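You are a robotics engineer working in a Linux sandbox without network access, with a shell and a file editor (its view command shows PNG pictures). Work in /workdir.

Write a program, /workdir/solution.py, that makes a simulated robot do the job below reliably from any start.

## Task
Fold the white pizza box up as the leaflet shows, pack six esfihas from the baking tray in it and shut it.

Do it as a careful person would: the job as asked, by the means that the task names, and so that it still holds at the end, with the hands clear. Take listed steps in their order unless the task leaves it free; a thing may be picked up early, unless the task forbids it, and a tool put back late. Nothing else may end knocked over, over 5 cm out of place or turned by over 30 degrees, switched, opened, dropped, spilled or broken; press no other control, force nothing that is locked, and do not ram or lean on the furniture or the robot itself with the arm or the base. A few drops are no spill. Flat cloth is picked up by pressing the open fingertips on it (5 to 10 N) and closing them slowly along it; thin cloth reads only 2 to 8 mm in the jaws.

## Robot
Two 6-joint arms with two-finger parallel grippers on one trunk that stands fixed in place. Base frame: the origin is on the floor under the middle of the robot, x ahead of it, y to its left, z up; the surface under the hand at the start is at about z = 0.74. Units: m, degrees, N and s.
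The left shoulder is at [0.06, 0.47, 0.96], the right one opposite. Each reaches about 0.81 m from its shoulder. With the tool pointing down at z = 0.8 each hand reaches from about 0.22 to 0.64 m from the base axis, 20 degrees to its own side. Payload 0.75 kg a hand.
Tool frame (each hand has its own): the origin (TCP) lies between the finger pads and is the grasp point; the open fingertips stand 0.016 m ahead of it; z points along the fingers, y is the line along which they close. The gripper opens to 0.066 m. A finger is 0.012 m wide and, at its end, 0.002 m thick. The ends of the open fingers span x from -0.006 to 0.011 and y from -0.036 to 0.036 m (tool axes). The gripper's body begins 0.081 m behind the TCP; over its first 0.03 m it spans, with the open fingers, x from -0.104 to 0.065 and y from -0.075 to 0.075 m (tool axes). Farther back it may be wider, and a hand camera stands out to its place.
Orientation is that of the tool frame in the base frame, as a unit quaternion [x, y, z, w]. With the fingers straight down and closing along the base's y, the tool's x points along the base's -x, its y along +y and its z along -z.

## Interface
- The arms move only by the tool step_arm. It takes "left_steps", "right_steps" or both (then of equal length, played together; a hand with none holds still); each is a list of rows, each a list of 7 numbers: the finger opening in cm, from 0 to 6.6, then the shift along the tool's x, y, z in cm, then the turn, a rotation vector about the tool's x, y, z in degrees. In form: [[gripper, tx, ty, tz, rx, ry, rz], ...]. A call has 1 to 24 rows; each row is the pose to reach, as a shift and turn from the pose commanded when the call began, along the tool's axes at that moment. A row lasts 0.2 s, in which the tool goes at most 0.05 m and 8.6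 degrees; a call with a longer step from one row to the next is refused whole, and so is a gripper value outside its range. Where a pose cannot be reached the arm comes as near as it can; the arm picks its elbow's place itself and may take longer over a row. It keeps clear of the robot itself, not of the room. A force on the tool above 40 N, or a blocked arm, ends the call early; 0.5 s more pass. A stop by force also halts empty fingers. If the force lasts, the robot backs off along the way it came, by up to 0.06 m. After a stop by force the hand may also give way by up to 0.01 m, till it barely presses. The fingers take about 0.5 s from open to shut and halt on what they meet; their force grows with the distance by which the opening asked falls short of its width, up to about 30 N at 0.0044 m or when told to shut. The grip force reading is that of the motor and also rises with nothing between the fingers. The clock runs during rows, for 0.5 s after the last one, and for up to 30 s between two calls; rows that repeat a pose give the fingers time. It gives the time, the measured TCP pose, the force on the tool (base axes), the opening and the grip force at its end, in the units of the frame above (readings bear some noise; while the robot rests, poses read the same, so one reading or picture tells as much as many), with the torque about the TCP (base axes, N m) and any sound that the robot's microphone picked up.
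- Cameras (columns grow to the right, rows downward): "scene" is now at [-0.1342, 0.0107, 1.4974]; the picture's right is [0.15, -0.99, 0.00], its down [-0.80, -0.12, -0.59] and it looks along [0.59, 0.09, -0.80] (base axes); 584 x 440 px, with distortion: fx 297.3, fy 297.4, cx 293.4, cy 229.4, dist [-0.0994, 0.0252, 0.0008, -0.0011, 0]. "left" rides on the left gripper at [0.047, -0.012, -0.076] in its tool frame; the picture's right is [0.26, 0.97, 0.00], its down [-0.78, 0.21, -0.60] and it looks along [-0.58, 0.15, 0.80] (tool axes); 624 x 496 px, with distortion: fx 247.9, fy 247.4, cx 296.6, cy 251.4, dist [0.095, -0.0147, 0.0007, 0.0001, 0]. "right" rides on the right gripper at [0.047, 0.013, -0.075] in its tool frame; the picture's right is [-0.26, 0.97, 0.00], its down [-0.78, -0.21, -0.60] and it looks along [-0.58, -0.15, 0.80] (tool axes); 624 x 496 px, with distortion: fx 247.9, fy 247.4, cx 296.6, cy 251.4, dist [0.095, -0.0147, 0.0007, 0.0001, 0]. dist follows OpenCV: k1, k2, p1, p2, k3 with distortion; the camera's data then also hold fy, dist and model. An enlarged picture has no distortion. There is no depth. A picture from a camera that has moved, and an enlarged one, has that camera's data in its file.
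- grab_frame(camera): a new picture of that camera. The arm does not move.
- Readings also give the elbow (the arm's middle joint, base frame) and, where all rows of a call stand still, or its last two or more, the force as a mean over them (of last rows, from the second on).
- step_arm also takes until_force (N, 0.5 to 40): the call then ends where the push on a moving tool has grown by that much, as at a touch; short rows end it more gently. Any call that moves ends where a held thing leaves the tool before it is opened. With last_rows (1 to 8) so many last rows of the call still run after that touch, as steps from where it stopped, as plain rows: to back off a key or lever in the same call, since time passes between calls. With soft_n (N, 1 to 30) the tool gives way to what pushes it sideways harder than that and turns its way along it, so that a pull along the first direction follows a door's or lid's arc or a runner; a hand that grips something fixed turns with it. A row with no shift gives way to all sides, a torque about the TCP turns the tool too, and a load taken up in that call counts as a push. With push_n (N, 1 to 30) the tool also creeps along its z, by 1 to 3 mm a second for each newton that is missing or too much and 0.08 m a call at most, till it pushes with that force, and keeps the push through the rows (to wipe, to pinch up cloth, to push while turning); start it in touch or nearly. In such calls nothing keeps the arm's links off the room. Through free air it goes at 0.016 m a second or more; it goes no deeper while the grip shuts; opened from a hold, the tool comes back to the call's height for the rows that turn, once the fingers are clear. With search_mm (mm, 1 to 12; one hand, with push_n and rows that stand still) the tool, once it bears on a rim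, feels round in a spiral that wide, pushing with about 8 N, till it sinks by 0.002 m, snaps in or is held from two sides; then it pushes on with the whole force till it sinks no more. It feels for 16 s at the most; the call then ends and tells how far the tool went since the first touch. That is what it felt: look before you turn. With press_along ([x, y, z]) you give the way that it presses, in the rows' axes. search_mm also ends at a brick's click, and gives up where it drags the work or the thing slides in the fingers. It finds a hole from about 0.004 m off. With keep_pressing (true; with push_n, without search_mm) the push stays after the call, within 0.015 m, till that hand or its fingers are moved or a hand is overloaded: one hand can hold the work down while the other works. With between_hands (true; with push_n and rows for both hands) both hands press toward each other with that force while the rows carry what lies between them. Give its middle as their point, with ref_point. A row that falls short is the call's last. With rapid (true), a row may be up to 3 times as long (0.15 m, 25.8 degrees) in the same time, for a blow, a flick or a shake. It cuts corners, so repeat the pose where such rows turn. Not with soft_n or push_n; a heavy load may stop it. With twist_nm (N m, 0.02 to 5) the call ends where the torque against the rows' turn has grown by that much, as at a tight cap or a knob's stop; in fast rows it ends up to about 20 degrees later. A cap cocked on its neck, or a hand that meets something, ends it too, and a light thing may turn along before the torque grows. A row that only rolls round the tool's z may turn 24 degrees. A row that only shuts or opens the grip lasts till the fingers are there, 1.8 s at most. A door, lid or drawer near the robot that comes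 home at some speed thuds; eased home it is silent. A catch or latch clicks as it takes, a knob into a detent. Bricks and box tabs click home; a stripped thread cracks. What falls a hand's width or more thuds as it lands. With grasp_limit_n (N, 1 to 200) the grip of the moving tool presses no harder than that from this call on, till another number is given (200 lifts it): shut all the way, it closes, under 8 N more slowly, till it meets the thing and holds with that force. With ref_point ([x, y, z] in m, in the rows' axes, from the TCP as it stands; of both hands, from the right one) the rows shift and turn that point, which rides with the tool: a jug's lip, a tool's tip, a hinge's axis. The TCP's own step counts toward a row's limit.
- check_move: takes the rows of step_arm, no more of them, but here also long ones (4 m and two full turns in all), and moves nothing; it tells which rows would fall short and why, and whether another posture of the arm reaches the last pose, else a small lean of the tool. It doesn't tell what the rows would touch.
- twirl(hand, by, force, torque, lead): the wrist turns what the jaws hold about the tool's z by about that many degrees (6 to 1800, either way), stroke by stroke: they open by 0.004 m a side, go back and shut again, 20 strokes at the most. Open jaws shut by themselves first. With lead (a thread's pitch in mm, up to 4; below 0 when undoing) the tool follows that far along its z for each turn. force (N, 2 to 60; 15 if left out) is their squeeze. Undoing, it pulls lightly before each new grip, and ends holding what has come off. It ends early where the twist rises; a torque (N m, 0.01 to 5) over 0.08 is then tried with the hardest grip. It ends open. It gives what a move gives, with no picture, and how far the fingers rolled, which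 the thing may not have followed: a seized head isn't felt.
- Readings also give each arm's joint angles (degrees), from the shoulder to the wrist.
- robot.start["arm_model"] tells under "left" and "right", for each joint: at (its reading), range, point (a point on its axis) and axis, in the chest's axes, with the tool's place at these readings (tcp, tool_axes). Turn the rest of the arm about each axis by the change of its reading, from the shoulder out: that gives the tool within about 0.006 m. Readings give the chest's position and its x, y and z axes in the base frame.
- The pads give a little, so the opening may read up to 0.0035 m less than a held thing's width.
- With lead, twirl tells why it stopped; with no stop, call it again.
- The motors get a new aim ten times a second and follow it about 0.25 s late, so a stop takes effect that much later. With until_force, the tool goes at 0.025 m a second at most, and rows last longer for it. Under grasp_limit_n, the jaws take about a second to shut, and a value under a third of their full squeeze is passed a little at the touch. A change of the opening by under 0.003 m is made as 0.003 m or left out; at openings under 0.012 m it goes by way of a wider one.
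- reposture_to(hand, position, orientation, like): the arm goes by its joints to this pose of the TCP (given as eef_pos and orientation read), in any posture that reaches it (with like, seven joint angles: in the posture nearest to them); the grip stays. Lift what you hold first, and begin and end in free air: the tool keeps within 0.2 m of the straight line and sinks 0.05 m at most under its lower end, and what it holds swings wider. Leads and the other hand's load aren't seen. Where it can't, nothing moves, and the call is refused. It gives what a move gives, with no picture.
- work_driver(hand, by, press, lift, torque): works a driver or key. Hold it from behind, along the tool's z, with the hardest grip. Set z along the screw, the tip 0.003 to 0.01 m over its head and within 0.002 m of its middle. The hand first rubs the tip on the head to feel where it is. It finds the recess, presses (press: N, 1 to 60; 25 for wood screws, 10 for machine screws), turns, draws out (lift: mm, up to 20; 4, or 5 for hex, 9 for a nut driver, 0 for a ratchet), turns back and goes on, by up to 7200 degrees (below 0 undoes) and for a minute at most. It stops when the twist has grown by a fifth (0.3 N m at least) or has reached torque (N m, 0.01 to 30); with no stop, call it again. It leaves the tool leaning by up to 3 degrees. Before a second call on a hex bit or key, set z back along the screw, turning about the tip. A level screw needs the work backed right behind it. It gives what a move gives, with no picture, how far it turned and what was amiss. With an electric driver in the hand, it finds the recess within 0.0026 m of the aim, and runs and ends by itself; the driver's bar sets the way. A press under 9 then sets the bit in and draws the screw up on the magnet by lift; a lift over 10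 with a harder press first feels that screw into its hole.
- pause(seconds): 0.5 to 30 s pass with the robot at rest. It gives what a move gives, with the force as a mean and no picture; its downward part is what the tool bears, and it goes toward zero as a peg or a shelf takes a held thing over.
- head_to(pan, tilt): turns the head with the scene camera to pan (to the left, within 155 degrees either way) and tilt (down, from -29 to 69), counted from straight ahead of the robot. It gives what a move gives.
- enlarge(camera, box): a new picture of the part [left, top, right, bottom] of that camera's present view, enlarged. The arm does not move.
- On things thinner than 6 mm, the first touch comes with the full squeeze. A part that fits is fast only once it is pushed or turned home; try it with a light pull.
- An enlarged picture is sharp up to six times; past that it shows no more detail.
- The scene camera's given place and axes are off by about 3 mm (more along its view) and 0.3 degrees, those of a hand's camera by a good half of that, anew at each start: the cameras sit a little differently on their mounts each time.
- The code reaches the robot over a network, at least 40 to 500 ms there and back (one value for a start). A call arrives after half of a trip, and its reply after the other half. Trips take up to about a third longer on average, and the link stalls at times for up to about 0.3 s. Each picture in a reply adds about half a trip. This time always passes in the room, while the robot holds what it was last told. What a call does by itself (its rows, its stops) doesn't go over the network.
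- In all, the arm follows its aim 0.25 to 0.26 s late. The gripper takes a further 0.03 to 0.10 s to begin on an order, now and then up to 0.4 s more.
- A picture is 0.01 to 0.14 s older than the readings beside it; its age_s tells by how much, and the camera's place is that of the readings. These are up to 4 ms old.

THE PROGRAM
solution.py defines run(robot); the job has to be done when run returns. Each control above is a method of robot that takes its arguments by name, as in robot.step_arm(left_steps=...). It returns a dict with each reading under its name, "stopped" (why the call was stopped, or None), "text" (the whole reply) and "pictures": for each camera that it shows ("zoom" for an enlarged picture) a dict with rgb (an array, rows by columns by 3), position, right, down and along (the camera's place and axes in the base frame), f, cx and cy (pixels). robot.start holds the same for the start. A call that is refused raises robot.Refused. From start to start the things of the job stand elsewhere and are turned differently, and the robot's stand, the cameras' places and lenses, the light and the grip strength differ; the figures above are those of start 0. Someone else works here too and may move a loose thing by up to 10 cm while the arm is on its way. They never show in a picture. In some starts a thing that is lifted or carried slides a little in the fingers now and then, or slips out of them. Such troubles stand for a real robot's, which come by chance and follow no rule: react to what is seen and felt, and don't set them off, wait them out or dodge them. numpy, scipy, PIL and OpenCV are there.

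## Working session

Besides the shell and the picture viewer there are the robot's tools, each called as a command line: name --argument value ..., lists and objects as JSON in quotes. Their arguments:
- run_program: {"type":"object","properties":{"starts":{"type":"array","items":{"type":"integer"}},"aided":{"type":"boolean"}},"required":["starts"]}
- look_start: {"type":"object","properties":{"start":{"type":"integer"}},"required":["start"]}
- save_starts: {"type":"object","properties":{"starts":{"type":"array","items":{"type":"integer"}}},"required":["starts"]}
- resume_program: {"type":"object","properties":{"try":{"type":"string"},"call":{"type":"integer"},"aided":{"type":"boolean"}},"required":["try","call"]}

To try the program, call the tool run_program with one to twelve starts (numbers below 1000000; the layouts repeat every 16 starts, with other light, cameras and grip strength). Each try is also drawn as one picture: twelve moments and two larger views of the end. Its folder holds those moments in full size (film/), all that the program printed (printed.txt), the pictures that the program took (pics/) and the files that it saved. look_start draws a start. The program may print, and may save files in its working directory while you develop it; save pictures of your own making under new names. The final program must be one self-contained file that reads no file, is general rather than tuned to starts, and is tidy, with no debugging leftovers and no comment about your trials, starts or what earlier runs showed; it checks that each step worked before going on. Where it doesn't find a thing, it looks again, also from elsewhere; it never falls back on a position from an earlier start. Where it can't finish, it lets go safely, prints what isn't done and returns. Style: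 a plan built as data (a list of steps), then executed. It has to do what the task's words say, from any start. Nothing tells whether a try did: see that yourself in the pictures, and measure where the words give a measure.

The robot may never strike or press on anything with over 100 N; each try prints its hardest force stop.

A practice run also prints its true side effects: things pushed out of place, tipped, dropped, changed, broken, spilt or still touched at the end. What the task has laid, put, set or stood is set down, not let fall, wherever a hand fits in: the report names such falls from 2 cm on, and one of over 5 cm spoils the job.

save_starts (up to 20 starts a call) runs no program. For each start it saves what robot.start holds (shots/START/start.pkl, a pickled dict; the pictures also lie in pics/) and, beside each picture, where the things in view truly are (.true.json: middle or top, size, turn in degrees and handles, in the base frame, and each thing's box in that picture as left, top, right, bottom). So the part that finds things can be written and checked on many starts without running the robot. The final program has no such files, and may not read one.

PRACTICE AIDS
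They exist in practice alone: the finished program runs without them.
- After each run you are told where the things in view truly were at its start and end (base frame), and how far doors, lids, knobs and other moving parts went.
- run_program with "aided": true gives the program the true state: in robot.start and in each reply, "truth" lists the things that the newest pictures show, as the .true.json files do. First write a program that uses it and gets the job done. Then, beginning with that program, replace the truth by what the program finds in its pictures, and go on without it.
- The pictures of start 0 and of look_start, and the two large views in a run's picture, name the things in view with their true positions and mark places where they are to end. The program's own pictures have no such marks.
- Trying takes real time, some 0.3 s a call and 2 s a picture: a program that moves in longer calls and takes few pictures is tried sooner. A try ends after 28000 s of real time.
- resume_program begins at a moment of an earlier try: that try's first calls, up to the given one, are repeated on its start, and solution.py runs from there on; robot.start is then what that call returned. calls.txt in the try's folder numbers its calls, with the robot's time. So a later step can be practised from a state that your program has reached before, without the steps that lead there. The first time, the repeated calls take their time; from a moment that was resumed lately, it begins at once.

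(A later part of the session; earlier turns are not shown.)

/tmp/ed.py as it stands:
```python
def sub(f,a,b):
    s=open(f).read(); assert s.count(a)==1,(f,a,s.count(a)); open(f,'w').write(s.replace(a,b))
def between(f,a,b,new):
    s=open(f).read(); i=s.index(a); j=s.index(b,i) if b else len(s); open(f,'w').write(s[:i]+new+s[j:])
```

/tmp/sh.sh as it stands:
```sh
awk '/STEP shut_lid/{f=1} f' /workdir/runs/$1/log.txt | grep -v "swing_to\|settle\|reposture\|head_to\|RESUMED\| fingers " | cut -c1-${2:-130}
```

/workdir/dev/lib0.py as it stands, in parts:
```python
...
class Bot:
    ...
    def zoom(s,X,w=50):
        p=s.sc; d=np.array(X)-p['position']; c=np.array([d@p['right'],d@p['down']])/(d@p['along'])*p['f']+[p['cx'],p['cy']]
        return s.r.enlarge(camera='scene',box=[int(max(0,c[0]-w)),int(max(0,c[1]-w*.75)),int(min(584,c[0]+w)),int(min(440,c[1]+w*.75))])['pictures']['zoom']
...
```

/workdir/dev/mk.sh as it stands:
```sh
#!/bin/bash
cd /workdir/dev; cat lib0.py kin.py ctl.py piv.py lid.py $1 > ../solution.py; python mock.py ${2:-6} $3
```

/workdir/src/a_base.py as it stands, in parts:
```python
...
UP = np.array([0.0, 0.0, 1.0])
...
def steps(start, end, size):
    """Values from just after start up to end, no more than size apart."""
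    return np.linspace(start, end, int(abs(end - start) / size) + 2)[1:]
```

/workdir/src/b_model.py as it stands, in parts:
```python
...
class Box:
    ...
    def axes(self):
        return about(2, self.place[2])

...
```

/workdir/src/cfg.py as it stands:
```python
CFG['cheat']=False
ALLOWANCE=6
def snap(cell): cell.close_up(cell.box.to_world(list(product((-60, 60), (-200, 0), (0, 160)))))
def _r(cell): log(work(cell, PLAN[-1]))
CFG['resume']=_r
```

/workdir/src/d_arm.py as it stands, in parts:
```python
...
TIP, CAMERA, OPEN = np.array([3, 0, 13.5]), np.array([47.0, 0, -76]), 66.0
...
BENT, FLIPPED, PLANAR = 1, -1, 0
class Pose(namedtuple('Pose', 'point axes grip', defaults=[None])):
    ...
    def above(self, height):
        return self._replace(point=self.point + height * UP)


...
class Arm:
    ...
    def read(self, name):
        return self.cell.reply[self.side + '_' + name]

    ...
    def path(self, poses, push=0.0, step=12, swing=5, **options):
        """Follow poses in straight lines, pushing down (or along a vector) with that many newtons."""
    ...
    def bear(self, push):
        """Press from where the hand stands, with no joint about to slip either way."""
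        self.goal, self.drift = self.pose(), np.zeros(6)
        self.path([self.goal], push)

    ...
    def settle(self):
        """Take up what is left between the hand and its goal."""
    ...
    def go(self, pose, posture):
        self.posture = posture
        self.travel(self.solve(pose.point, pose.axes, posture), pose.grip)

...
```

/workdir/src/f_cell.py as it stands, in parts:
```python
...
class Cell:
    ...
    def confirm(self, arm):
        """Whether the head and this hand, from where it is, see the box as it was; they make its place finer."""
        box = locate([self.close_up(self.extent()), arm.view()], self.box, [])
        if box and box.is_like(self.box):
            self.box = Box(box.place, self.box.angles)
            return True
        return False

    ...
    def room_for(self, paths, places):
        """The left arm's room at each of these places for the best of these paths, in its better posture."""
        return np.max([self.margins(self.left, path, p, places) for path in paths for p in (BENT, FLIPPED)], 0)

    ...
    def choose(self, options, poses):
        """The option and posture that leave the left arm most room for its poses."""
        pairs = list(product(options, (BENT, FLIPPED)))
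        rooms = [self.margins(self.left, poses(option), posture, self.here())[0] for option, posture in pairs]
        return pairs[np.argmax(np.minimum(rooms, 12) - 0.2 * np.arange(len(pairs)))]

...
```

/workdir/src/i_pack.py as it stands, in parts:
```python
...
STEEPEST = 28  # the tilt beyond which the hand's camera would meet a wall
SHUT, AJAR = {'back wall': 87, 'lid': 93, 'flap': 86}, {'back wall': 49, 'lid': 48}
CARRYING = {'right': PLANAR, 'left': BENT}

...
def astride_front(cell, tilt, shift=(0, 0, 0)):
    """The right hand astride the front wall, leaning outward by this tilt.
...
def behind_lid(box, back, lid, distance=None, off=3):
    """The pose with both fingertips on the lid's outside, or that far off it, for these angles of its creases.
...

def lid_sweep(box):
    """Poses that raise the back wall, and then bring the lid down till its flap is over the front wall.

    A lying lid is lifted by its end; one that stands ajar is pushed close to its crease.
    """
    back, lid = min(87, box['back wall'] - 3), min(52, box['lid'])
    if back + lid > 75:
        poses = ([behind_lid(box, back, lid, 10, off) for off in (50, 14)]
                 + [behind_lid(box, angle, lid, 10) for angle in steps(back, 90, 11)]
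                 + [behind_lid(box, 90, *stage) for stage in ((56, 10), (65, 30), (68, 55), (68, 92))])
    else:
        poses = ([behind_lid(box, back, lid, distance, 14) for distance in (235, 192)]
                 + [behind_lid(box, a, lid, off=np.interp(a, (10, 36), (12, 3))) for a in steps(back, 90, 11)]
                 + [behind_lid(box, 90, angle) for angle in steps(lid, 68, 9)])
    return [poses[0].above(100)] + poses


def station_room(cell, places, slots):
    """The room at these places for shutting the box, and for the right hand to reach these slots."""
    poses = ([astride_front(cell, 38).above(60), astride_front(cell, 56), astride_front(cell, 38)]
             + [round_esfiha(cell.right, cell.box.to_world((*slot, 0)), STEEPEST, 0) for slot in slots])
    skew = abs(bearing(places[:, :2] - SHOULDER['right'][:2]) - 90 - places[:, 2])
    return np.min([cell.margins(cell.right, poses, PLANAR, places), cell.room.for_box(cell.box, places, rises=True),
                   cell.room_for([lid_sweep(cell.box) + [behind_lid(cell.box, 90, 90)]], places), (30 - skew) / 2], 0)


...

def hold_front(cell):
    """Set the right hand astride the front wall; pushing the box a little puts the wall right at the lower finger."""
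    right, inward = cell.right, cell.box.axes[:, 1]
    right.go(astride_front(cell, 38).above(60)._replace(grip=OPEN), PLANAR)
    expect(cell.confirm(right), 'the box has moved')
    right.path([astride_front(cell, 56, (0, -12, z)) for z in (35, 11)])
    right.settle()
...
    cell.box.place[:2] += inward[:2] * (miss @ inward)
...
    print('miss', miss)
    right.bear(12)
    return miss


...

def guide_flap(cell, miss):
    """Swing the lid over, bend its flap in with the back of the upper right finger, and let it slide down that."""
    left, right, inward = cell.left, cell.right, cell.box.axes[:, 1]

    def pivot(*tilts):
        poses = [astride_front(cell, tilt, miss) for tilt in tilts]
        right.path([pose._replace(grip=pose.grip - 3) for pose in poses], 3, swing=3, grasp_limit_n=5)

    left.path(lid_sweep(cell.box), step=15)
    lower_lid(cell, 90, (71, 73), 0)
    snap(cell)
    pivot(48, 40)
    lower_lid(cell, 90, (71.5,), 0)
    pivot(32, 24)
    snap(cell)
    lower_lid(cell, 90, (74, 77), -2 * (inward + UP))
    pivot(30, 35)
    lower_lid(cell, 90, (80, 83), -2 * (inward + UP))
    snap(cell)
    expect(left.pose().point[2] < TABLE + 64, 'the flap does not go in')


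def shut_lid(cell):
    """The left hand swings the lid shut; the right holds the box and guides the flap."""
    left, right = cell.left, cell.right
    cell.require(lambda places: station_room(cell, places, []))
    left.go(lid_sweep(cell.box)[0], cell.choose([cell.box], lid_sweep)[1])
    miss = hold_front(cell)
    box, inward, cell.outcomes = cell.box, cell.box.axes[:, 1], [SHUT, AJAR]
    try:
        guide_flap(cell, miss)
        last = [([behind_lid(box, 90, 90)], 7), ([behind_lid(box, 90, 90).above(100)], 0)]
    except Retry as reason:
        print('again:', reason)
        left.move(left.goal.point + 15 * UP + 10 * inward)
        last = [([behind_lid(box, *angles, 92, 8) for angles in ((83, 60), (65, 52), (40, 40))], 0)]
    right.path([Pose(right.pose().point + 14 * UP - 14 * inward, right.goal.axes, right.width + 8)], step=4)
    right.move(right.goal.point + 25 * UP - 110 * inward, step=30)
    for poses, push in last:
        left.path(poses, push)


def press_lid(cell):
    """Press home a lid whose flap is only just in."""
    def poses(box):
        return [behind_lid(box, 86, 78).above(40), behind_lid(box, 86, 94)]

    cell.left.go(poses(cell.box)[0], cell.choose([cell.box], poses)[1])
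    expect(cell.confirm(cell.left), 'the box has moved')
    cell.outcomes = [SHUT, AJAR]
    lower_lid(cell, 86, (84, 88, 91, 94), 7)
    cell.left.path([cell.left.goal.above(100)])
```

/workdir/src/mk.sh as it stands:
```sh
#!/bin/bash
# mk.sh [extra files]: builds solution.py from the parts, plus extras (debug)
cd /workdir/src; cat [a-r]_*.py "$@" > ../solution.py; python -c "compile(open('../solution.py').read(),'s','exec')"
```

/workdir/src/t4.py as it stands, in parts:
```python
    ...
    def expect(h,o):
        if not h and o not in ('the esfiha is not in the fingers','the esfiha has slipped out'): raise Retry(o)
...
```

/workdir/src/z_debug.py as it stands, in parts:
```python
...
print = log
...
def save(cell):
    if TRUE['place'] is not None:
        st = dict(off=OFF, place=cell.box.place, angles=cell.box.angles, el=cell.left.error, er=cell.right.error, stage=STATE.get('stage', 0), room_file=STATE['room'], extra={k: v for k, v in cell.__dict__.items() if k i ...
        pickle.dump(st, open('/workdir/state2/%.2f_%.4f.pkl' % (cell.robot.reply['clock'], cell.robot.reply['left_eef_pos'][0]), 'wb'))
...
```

View /workdir/runs/121_start1/film.png

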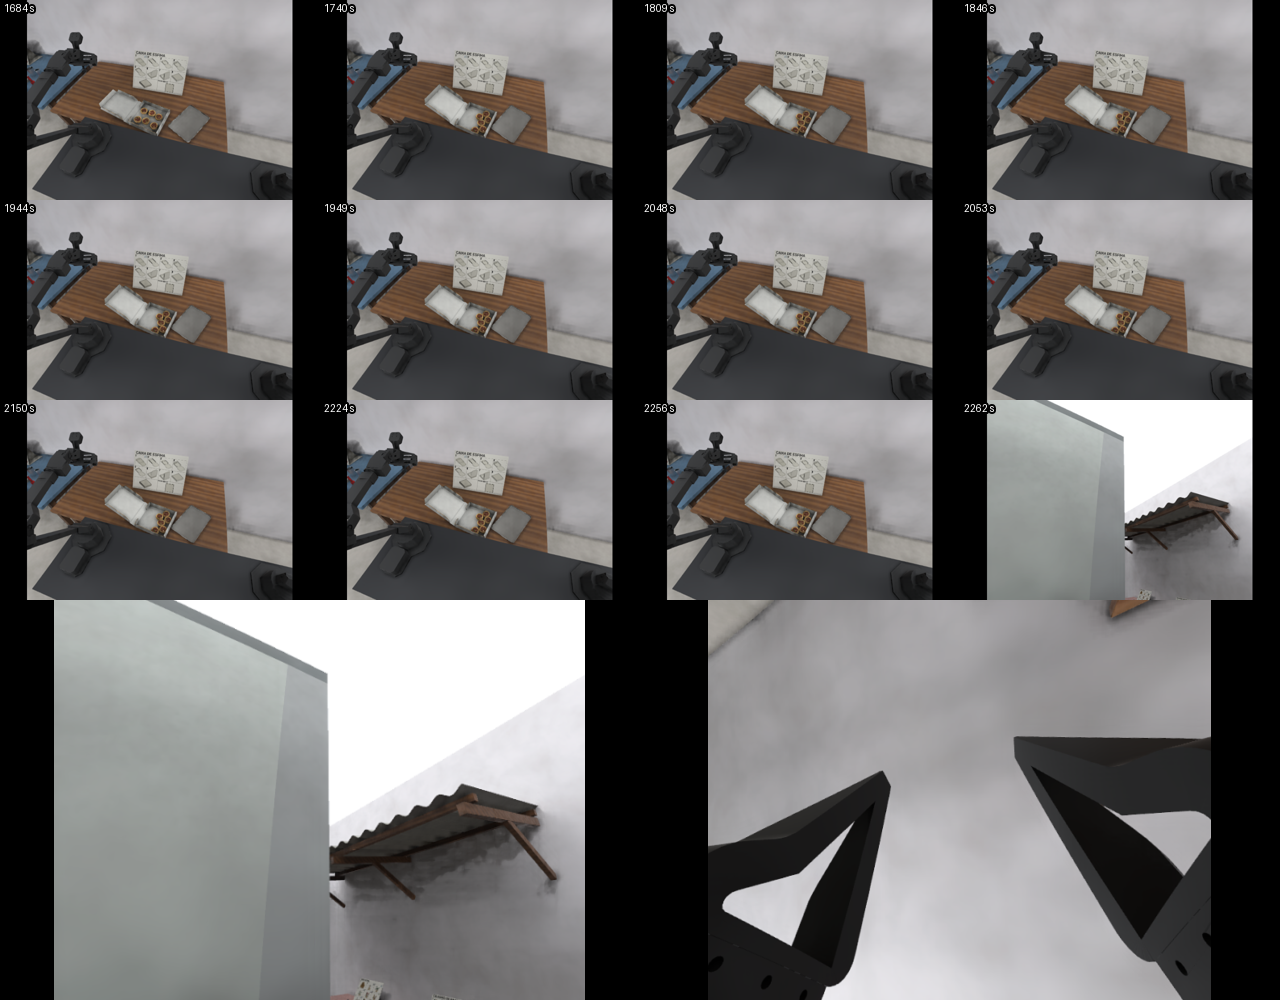

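```bash
cd /workdir/src; python - <<'E'
exec(open('/tmp/ed.py').read())
f='i_pack.py'
between(f,"def lid_sweep(box):","def station_room","""def lid_sweep(box):
    \"\"\"Poses that lift a lying lid by its end, and then those that bring it down till its flap is over the front wall.

    One that stands ajar needs no lifting; it is pushed close to its crease, so that the back wall rises first.
    \"\"\"
    back, lid = min(87, box['back wall'] - 3), min(52, box['lid'])
    if back + lid > 75:
        return ([behind_lid(box, back, lid, 10, 50).above(100)],
                [behind_lid(box, back, lid, 10, off) for off in (50, 14)]
                + [behind_lid(box, angle, lid, 10) for angle in steps(back, 90, 11)]
                + [behind_lid(box, 90, *stage) for stage in ((56, 10), (65, 30), (68, 55), (68, 92))])
    return ([behind_lid(box, back, lid, distance, 14).above(z) for distance, z in ((235, 100), (235, 0), (192, 0))]
            + [behind_lid(box, a, lid, off=np.interp(a, (10, 36), (12, 3))) for a in steps(back, 90, 11)]
            + [behind_lid(box, 90, angle) for angle in steps(lid, 45, 9)],
            [behind_lid(box, 90, angle) for angle in (53, 61, 68)])


def shutting(box):
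    return sum(lid_sweep(box), []) + [behind_lid(box, 90, 90)]


""")
sub(f,"cell.room_for([lid_sweep(cell.box) + [behind_lid(cell.box, 90, 90)]], places)","cell.room_for([shutting(cell.box)], places)")
between(f,"def hold_front(cell):","    right.settle()","""def lift_lid(cell, poses):
    \"\"\"Lift the lid while the back of the lower right finger lies on the front wall and keeps the box from tipping.\"\"\"
    right = cell.right
    right.path([astride_front(cell, 56, (0, 22, 42))])
    right.path([astride_front(cell, 56, (0, 22, 23))], 2 * cell.box.axes[:, 1] - 10 * UP, step=5)
    cell.left.path(poses, step=15)
    right.path([astride_front(cell, 56, (0, 20, 38))])


def hold_front(cell):
    \"\"\"Set the right hand astride the front wall; pushing the box a little puts the wall right at the lower finger.\"\"\"
    right, inward = cell.right, cell.box.axes[:, 1]
    right.path([astride_front(cell, 56, (0, -18, z)) for z in (38, 11)])
""")
sub(f,"right.bear(12)","right.bear(4)")
sub(f,"def guide_flap(cell, miss):","def guide_flap(cell, miss, poses):")
sub(f,"    left.path(lid_sweep(cell.box), step=15)\n","    left.path(poses, step=15)\n")
between(f,"    left.go(lid_sweep(cell.box)[0]","        last = [([behind_lid(box, 90, 90)], 7)","""    left.go(shutting(cell.box)[0], cell.choose([cell.box], shutting)[1])
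    right.go(astride_front(cell, 38).above(60)._replace(grip=OPEN), PLANAR)
    expect(cell.confirm(right), 'the box has moved')
    box, inward, cell.outcomes = cell.box, cell.box.axes[:, 1], LID_OUTCOMES
    lifting = lid_sweep(box)[0][1:]
    if lifting:
        lift_lid(cell, lifting)
    miss = hold_front(cell)
    try:
        guide_flap(cell, miss, lid_sweep(box)[1])
""")
sub(f,"SHUT, AJAR = {'back wall': 87, 'lid': 93, 'flap': 86}, {'back wall': 49, 'lid': 48}\n","""LID_OUTCOMES = [{'back wall': 87, 'lid': 93, 'flap': 86}, {'back wall': 49, 'lid': 42}, {'back wall': 49, 'lid': 20},
                {'back wall': 28, 'lid': 0}]
""")
sub(f,"cell.outcomes = [SHUT, AJAR]","cell.outcomes = LID_OUTCOMES")
E
sed -i 's/^ALLOWANCE=6/ALLOWANCE=3/' cfg.py; sed -n '/^def lift_lid/,$p' i_pack.py; grep -n "lid_sweep\|SHUT\|AJAR" *.py | grep -v i_pack; ./mk.sh z_debug.py
```

```text
def lift_lid(cell, poses):
    """Lift the lid while the back of the lower right finger lies on the front wall and keeps the box from tipping."""
    right = cell.right
    right.path([astride_front(cell, 56, (0, 22, 42))])
    right.path([astride_front(cell, 56, (0, 22, 23))], 2 * cell.box.axes[:, 1] - 10 * UP, step=5)
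    cell.left.path(poses, step=15)
    right.path([astride_front(cell, 56, (0, 20, 38))])


def hold_front(cell):
    """Set the right hand astride the front wall; pushing the box a little puts the wall right at the lower finger."""
    right, inward = cell.right, cell.box.axes[:, 1]
    right.path([astride_front(cell, 56, (0, -18, z)) for z in (38, 11)])
    right.settle()
    right.path([astride_front(cell, 56, (0, 7, 11))], step=3)
    miss = right.pose().point - astride_front(cell, 56).point
    cell.box.place[:2] += inward[:2] * (miss @ inward)
    right.path([astride_front(cell, 56, (0, 2, -2))], 3, step=3)
    miss = cell.box.to_box(right.pose().point) - cell.box.to_box(astride_front(cell, 56).point)
    print('miss', miss)
    right.bear(4)
    return miss


def lower_lid(cell, back, angles, push):
    """Bring the lid down through these angles, as far as it goes without force."""
    for angle in angles:
        cell.left.path([behind_lid(cell.box, back, angle)], push, step=6)
        if np.linalg.norm(cell.left.read('force')) > 25:
            break


def guide_flap(cell, miss, poses):
    """Swing the lid over, bend its flap in with the back of the upper right finger, and let it slide down that."""
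    left, right, inward = cell.left, cell.right, cell.box.axes[:, 1]

    def pivot(*tilts):
        poses = [astride_front(cell, tilt, miss) for tilt in tilts]
        right.path([pose._replace(grip=pose.grip - 3) for pose in poses], 3, swing=3, grasp_limit_n=5)

    left.path(poses, step=15)
    lower_lid(cell, 90, (71, 73), 0)
    snap(cell)
    pivot(48, 40)
    lower_lid(cell, 90, (71.5,), 0)
    pivot(32, 24)
    snap(cell)
    lower_lid(cell, 90, (74, 77), -2 * (inward + UP))
    pivot(30, 35)
    lower_lid(cell, 90, (80, 83), -2 * (inward + UP))
    snap(cell)
    expect(left.pose().point[2] < TABLE + 64, 'the flap does not go in')


def shut_lid(cell):
    """The left hand swings the lid shut; the right holds the box and guides the flap."""
    left, right = cell.left, cell.right
    cell.require(lambda places: station_room(cell, places, []))
    left.go(shutting(cell.box)[0], cell.choose([cell.box], shutting)[1])
    right.go(astride_front(cell, 38).above(60)._replace(grip=OPEN), PLANAR)
    expect(cell.confirm(right), 'the box has moved')
    box, inward, cell.outcomes = cell.box, cell.box.axes[:, 1], LID_OUTCOMES
    lifting = lid_sweep(box)[0][1:]
    if lifting:
        lift_lid(cell, lifting)
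    miss = hold_front(cell)
    try:
        guide_flap(cell, miss, lid_sweep(box)[1])
        last = [([behind_lid(box, 90, 90)], 7), ([behind_lid(box, 90, 90).above(100)], 0)]
    except Retry as reason:
        print('again:', reason)
        left.move(left.goal.point + 15 * UP + 10 * inward)
        last = [([behind_lid(box, *angles, 92, 8) for angles in ((83, 60), (65, 52), (40, 40))], 0)]
    right.path([Pose(right.pose().point + 14 * UP - 14 * inward, right.goal.axes, right.width + 8)], step=4)
    right.move(right.goal.point + 25 * UP - 110 * inward, step=30)
    for poses, push in last:
        left.path(poses, push)


def press_lid(cell):
    """Press home a lid whose flap is only just in."""
    def poses(box):
        return [behind_lid(box, 86, 78).above(40), behind_lid(box, 86, 94)]

    cell.left.go(poses(cell.box)[0], cell.choose([cell.box], poses)[1])
    expect(cell.confirm(cell.left), 'the box has moved')
    cell.outcomes = LID_OUTCOMES
    lower_lid(cell, 86, (84, 88, 91, 94), 7)
    cell.left.path([cell.left.goal.above(100)])
t4.py:14:        c,post=ch(o,p); out.append('%s%+.0f'%(''.join(w[0] for w in getattr(c,'name','SHUT').split()),cell.margins(cell.left,p(c),post,cell.here())[0])); return c,post
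```

resume_program --try "110_start1" --call 1003 --aided true

```text
start 1: the program ran to its end; ended at 1762 s after 50 calls; force stops 0; side effects: none; picture: runs/122_start1/film.png
truly, at the start (base frame, m): white pizza box middle [0.351, 0.308, 0.741], turned -6.0 degrees; esfiha middle [0.427, -0.12, 0.753], turned 131.0 degrees; white pizza box inside top [0.351, 0.31, 0.743], turned -6.0 degrees; esfiha middle [0.467, -0.049, 0.753], turned 81.0 degrees; esfiha middle [0.324, 0.031, 0.753], turned -119.0 degrees; esfiha middle [0.356, -0.08, 0.753], turned 31.0 degrees; esfiha middle [0.284, -0.04, 0.753], turned -69.0 degrees; esfiha middle [0.396, -0.009, 0.753], turned -19.0 degrees; white pizza box right side middle [0.474, 0.296, 0.741], turned to 0.0 degrees (shut 90.0, open 0.0); white pizza box right front ear middle [0.46, 0.166, 0.741], turned to 0.0 degrees (shut 90.0, open 0.0); white pizza box front wall middle [0.338, 0.181, 0.741], turned to -0.0 degrees (shut 90.0, open 0.0); white pizza box wall top middle [0.336, 0.156, 0.741], turned to 0.0 degrees (shut 90.0, open 0.0); white pizza box right back ear middle [0.486, 0.423, 0.741], turned to 0.0 degrees (shut 90.0, open 0.0); leaflet middle [0.682, 0.249, 0.873], turned -84.0 degrees; white pizza box inner wall middle [0.333, 0.132, 0.741], turned to 0.0 degrees (shut 90.0, open 0.0); white pizza box back wall middle [0.364, 0.436, 0.741], turned to -0.0 degrees (shut 90.0, open 0.0)
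truly, at the end (base frame, m): white pizza box inside top [0.337, 0.225, 0.743], turned -11.0 degrees; white pizza box back wall middle [0.356, 0.329, 0.763], turned to 87.2 degrees (shut 90.0, open 0.0)
truly, parts that move: white pizza box right side turns from 90 (shut) to 0 (open) degrees: 0 at the start, 0 to 91.4 on the way, 90.7 at the end; white pizza box right front ear turns from 90 (shut) to 0 (open) degrees: 0 at the start, 0 to 0 on the way, 0 at the end; white pizza box front wall turns from 90 (shut) to 0 (open) degrees: -0 at the start, -0 to 90.7 on the way, 89.4 at the end; white pizza box wall top turns from 90 (shut) to 0 (open) degrees: 0 at the start, 0 to 94.1 on the way, 94.1 at the end; white pizza box right back ear turns from 90 (shut) to 0 (open) degrees: 0 at the start, 0 to 89.4 on the way, 89.4 at the end; white pizza box inner wall turns from 90 (shut) to 0 (open) degrees: 0 at the start, 0 to 87.6 on the way, 85 at the end; white pizza box back wall turns from 90 (shut) to 0 (open) degrees: -0 at the start, -0 to 90.6 on the way, 87.2 at the end; white pizza box lid flap turns from 90 (shut) to 0 (open) degrees: 55.2 at the start, 54.8 to 104.8 on the way, 84.8 at the end
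done calls 48 real 128 f=85 nW=91 l=95 fW=89 nbe=89 bw=87 fbe=89 fs=91 wt=94 iw=85 fw=89 nfe=90 ns=90
```

```bash
cd /workdir; bash /tmp/sh.sh 122_start1 170 | head -50; ls runs/122_start1/pics; python - <<'E'
from PIL import Image
import glob
fs=sorted(glob.glob('/workdir/runs/122_start1/pics/*zoom.png'))
print(fs)
ims=[Image.open(f) for f in fs[1:5]]
h=480
ims=[i.resize((int(i.width*h/i.height),h)) for i in ims]
W=sum(i.width for i in ims[:2])+200
o=Image.new('RGB',(max(W,sum(i.width for i in ims[2:])),2*h))
x=0
for k,i in enumerate(ims):
    if k==2: x=0
    o.paste(i,(x,h*(k//2))); x+=i.width
o.save('/tmp/m.png')
E
```

```text
STEP shut_lid call 2 real 2
 confirm right True 8 pic 3 t 1692 place 341 225 -10 d 1.3 2.1 -0.6  
   9 lift_lid r @ 1 -76 73 e 0 0 -0 F 2 2 2 g 26.8 0N  box 340 223 -10  
   10 lift_lid r @ -1 -82 56 e -0 -0 1 F -6 -11 18 g 25.5 0N wt=94 iw=85 fw=91 box 342 228 -10  
   11 lift_lid l @ 0 273 152 e 1 217 57 F 6 5 -2 g 50.2 1N l=9 nfe=91 box 343 229 -10  
   12 lift_lid l @ 1 74 117 e 1 18 21 F 1 1 5 g 50.0 0N l=26 bw=91 box 343 229 -10  
   13 lift_lid l @ -0 60 96 e 0 3 0 F 4 3 -2 g 50.0 0N l=44 box 343 229 -10  
   14 lift_lid r @ 0 -82 71 e 1 1 1 F 4 7 -5 g 26.8 0N fw=89 nfe=90 box 342 227 -10  
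   15 hold_front r @ 1 -120 43 e 2 0 1 F -3 -5 3 g 26.8 0N  box 342 227 -10  
   19 hold_front r @ 2 -104 39 e 3 -4 -3 F -4 -11 3 g 27.2 0N l=46 box 343 231 -10  
   20 hold_front r @ -1 -103 29 e 1 -1 -0 F -1 -3 8 g 27.7 3N  box 343 231 -10  
miss [ 0.8  0.5 -2.1]
   21 bear r @ -1 -103 29 e 0 -0 -0 F 0 3 2 g 27.6 3N  box 343 231 -10  
   22 guide_flap l @ -2 20 82 e -1 1 -0 F -1 2 2 g 50.0 0N l=69 box 343 231 -10  
   23 lower_lid l @ 0 15 79 e 1 1 0 F -4 3 4 g 50.0 0N l=72 box 343 231 -10  
   24 lower_lid l @ 1 14 78 e 2 3 2 F -7 8 10 g 50.2 0N  box 343 231 -10  
   26 pivot r @ -2 -103 35 e 1 -1 2 F -6 -10 8 g 16.9 3N f=74 l=69 box 344 229 -10  
   27 lower_lid l @ 1 16 83 e 3 1 5 F 2 4 14 g 50.3 1N  box 344 229 -10  
   28 pivot r @ -3 -103 35 e -0 -1 -1 F 0 -0 7 g 12.9 5N f=96 l=73 box 344 229 -10  
   30 lower_lid l @ -1 12 76 e 1 1 1 F 5 4 5 g 49.8 0N f=101 l=74 box 344 229 -10  
   31 lower_lid l @ -1 11 73 e 1 3 2 F -3 10 12 g 50.0 0N l=76 box 344 228 -10  
   32 pivot r @ -2 -103 33 e 0 -3 -1 F 5 9 -0 g 15.8 8N f=99 box 344 227 -10  
   33 lower_lid l @ -1 9 69 e 2 0 3 F 3 5 10 g 50.0 0N f=101 l=79 box 344 226 -10  
   34 lower_lid l @ -1 7 63 e 2 -1 2 F -3 6 7 g 50.0 0N f=105 l=83 box 344 226 -10  
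   36 shut_lid r @ 1 -109 48 e 1 1 0 F 4 11 -4 g 22.6 0N f=89 l=88 bw=86 box 342 219 -11  
   37 shut_lid r @ 2 -219 72 e 2 0 -0 F 3 8 -4 g 22.6 0N  box 342 219 -11  
   38 shut_lid l @ -3 14 48 e -2 1 -0 F -7 5 15 g 50.0 0N l=95 nbe=89 fbe=89 box 342 220 -11  
   39 shut_lid l @ -2 13 148 e -0 -1 -0 F -0 -1 -4 g 50.0 0N f=85 box 342 220 -11  
 LID 48 pic 8 t 1757 place 344 222 -11 d 1.8 2.3 -0.1 bw=86 l=96 f=57 BAD fbe 84/89
True
1072_zoom.json
1072_zoom.png
1074_scene.json
1074_scene.png
1079_zoom.json
1079_zoom.png
1080_right.json
1080_right.png
1097_zoom.json
1097_zoom.png
1101_zoom.json
1101_zoom.png
1107_zoom.json
1107_zoom.png
1119_scene.json
1119_scene.png
1120_zoom.json
1120_zoom.png
1122_scene.json
1122_scene.png
['/workdir/runs/122_start1/pics/1072_zoom.png', '/workdir/runs/122_start1/pics/1079_zoom.png', '/workdir/runs/122_start1/pics/1097_zoom.png', '/workdir/runs/122_start1/pics/1101_zoom.png', '/workdir/runs/122_start1/pics/1107_zoom.png', '/workdir/runs/122_start1/pics/1120_zoom.png']
```

View /tmp/m.png

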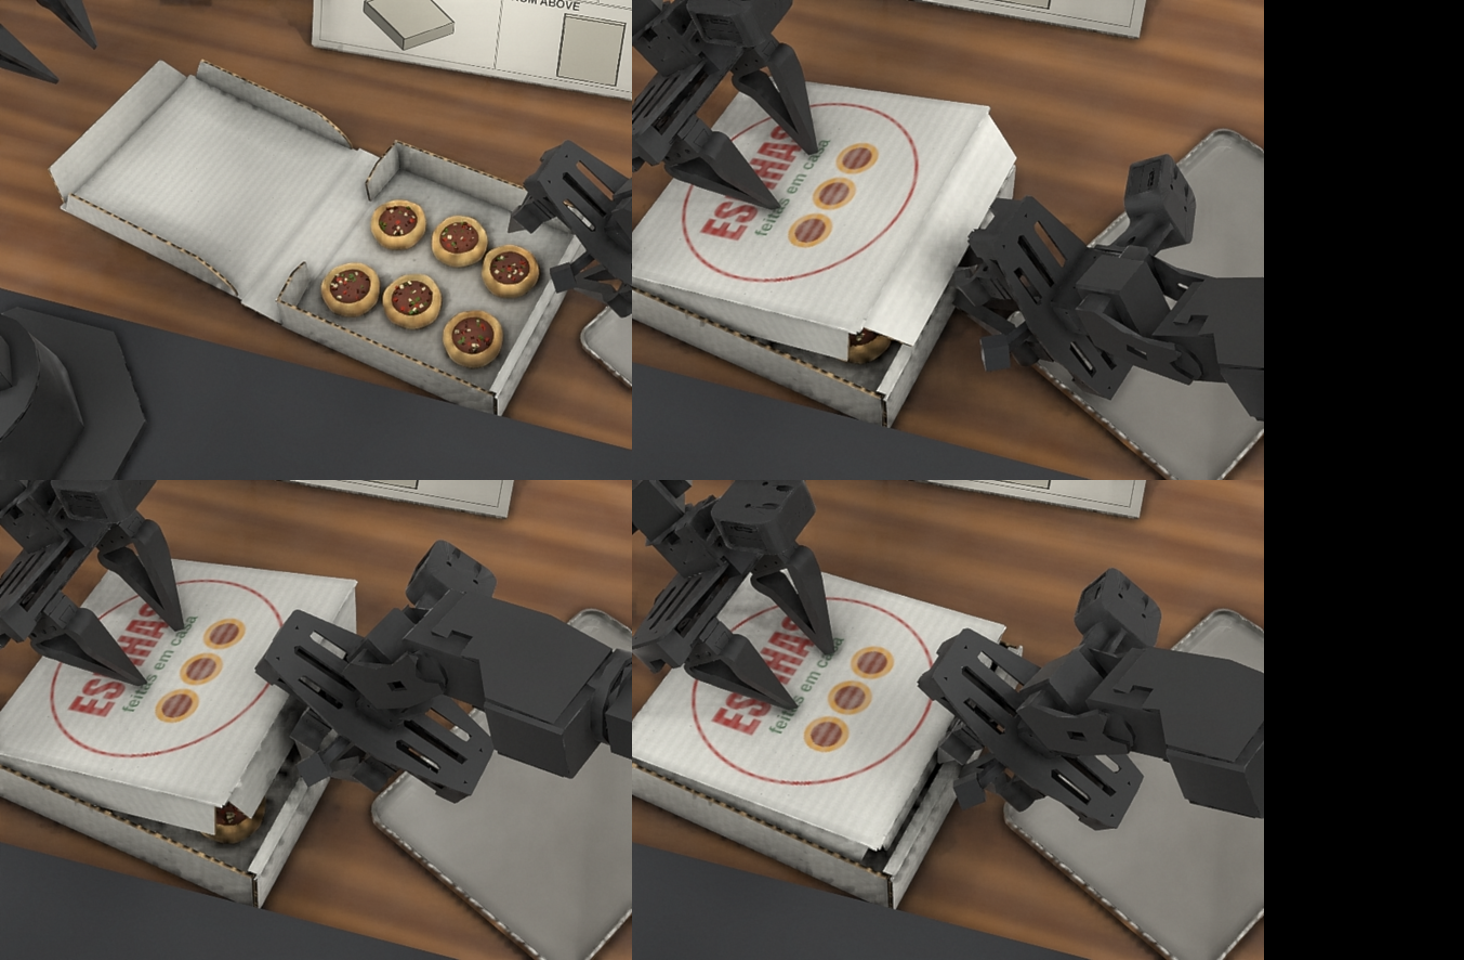

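```bash
cd /workdir; cp -r src src_bak_1525; for k in 1 5 9 11 12 13 14 15; do echo "== $k"; grep "PICK" runs/116_start$k/log.txt | tr '\n' ';'; echo; done; cat src/t4.py; cat src/t4.sh
```

```text
== 1
 PICK left 14 -191 14 4; PICK left 92 -217 14 8; PICK left -10 -267 14 4; PICK left 169 -244 14 28; PICK left 70 -295 14 20; PICK right 146 -323 14 4; PICK left 18 -195 14 4;
== 5
 PICK right 159 -152 14 24; PICK left 48 6 14 4; PICK right 234 -178 14 24; PICK left 50 9 14 4; PICK right 128 -235 14 24; PICK right 311 -206 14 20; PICK right 213 -262 14 4; PICK right 293 -286 14 4;
== 9
 PICK right 282 -124 14 28; PICK right 208 -148 14 20; PICK right 133 -176 14 12; PICK right 315 -200 14 24; PICK right 235 -226 14 4; PICK right 159 -253 14 4;
== 11
 PICK left 55 -181 14 8; PICK left -18 -202 14 4; PICK left 86 -258 14 28; PICK left 6 -279 14 24; PICK right 106 -338 14 28; PICK right 27 -357 14 20;
== 12
 PICK right 144 -159 14 24; PICK left 48 -2 14 4; PICK right 220 -195 14 24; PICK left 44 1 14 4; PICK right 106 -229 14 24; PICK right 181 -264 14 20; PICK right 72 -301 14 4; PICK right 145 -335 14 4; PICK right 154 -241 14 4;
== 13
 PICK left 48 -172 14 28; PICK right 129 -188 14 28; PICK left 44 2 14 4; PICK right 28 -254 14 28; PICK right 208 -210 14 20; PICK right 108 -272 14 8; PICK right 189 -291 14 4;
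== 14
 PICK left 125 -163 14 28; PICK left 51 -195 14 20; PICK left -21 -228 14 12; PICK right 163 -238 14 28; PICK right 85 -272 14 24; PICK right 9 -303 14 12;
== 15
 PICK right 48 -182 14 28; PICK right 127 -200 14 20; PICK right 34 -264 14 12; PICK right 115 -280 14 4; PICK right 14 -344 14 4; PICK right 89 -360 14 4;
"""Offline planner test: moves succeed, looks give the nominal outcome."""
exec(open('/workdir/src/t2.py').read())
def trial(n):
    global pick_up,set_down,expect
    r=Robot(n); cell=Cell(r); T=[t for t in truth0(n)['things']]; b=[t for t in T if t['name']=='white pizza box'][0]
    view=View(pickle.load(open('/workdir/over/%d.pkl'%n,'rb')),cell.room); cell.box=Box((b['centre'][0]*1000,b['centre'][1]*1000,b['yaw']))
    es=[e for e in FE(view,(450,-120),330) if abs(cell.box.to_box(e)[:2]).max()>110]; cell.room.survey(view,cell.box,es); cell.left.measured=True; cell.clicks=2
    out=[]; last=[cell.box.place.copy()]
    def look():
        if abs(cell.box.place-last[0]).max()>1: out.append('->(%.0f,%.0f,%.0f)'%tuple(cell.box.place)); last[0]=cell.box.place.copy()
        cell.box=cell.box.bent(cell.outcomes[0] if cell.outcomes else {}); cell.focus=None; cell.outcomes=[]
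    ch=cell.choose
    def choose(o,p):
        c,post=ch(o,p); out.append('%s%+.0f'%(''.join(w[0] for w in getattr(c,'name','SHUT').split()),cell.margins(cell.left,p(c),post,cell.here())[0])); return c,post
    def pu(a,s,t):
        out.append('%s%d'%(a.side[0].upper(),t)); k=[i for i,e in enumerate(es) if np.linalg.norm(e-s)<5]
        a.go(round_esfiha(a,s,t,75,OPEN),CARRYING[a.side]); a.path([round_esfiha(a,s,t,4,50)])
        if k: del es[k[0]]
        else: out[-1]+='*'; cell.packed=[e for e in cell.packed if np.linalg.norm(e-cell.box.to_box(s)[:2])>5]
        return s,6
    def sd(a,p,t,h):
        SD(a,p,t,h)
        if outside_by(cell.box,p)<0: cell.packed.append(cell.box.to_box(p)[:2])
        else: es.append(p); out[-1]+='T'
    def expect(h,o):
        if not h and o not in ('the esfiha is not in the fingers','the esfiha has slipped out'): raise Retry(o)
    pick_up=pu; set_down=sd; cell.outside=es
    cell.look=look; cell.confirm=lambda *a:True; cell.choose=choose; cell.overview=lambda:None; cell.esfihas_outside=lambda v:es
    def measure(arm,count):
        out.append('views %d'%len([c for spot in product((-90, 90), (-120, 120, 320), [0]) for c in arm.viewpoints(cell.box.to_world(spot), 230, (-25, 0, 20, 40))]))
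    cell.measure=measure
    Arm.settle=lambda s:0; Arm.view=lambda s:0
    def touch(s,pose,push): s.path([pose]); return 0
    Arm.touch=touch
    if os.environ.get('PACK'): cell.box=cell.box.bent({**LOCKED,'near back ear':85,'far back ear':85,'back wall':10,'near wing':89,'far wing':89,'flap':58})
    for stage in PLAN[6 if os.environ.get('PACK') else 1:]:
        stage=stage._replace(look=lambda c:look())
        if not work(cell,stage): out.append('GIVEUP %s'%stage.title); break
        out.append('|')
    print(n,' '.join(out),r.n); return cell
SD,FE=set_down,find_esfihas
if __name__=='__main__':
    for n in map(int,sys.argv[1:]): trial(n)
cd /workdir/src; a=("$@"); h=$(( (${#a[@]}+1)/2 )); OMP_NUM_THREADS=1 python t4.py "${a[@]:0:h}" > /tmp/o1 2>&1 & OMP_NUM_THREADS=1 python t4.py "${a[@]:h}" > /tmp/o2 2>&1; wait; cat /tmp/o1 /tmp/o2 | uniq -c | sed -E 's/( ->\([^)]*\))\1+/\1*/g' | cut -c5-620
```

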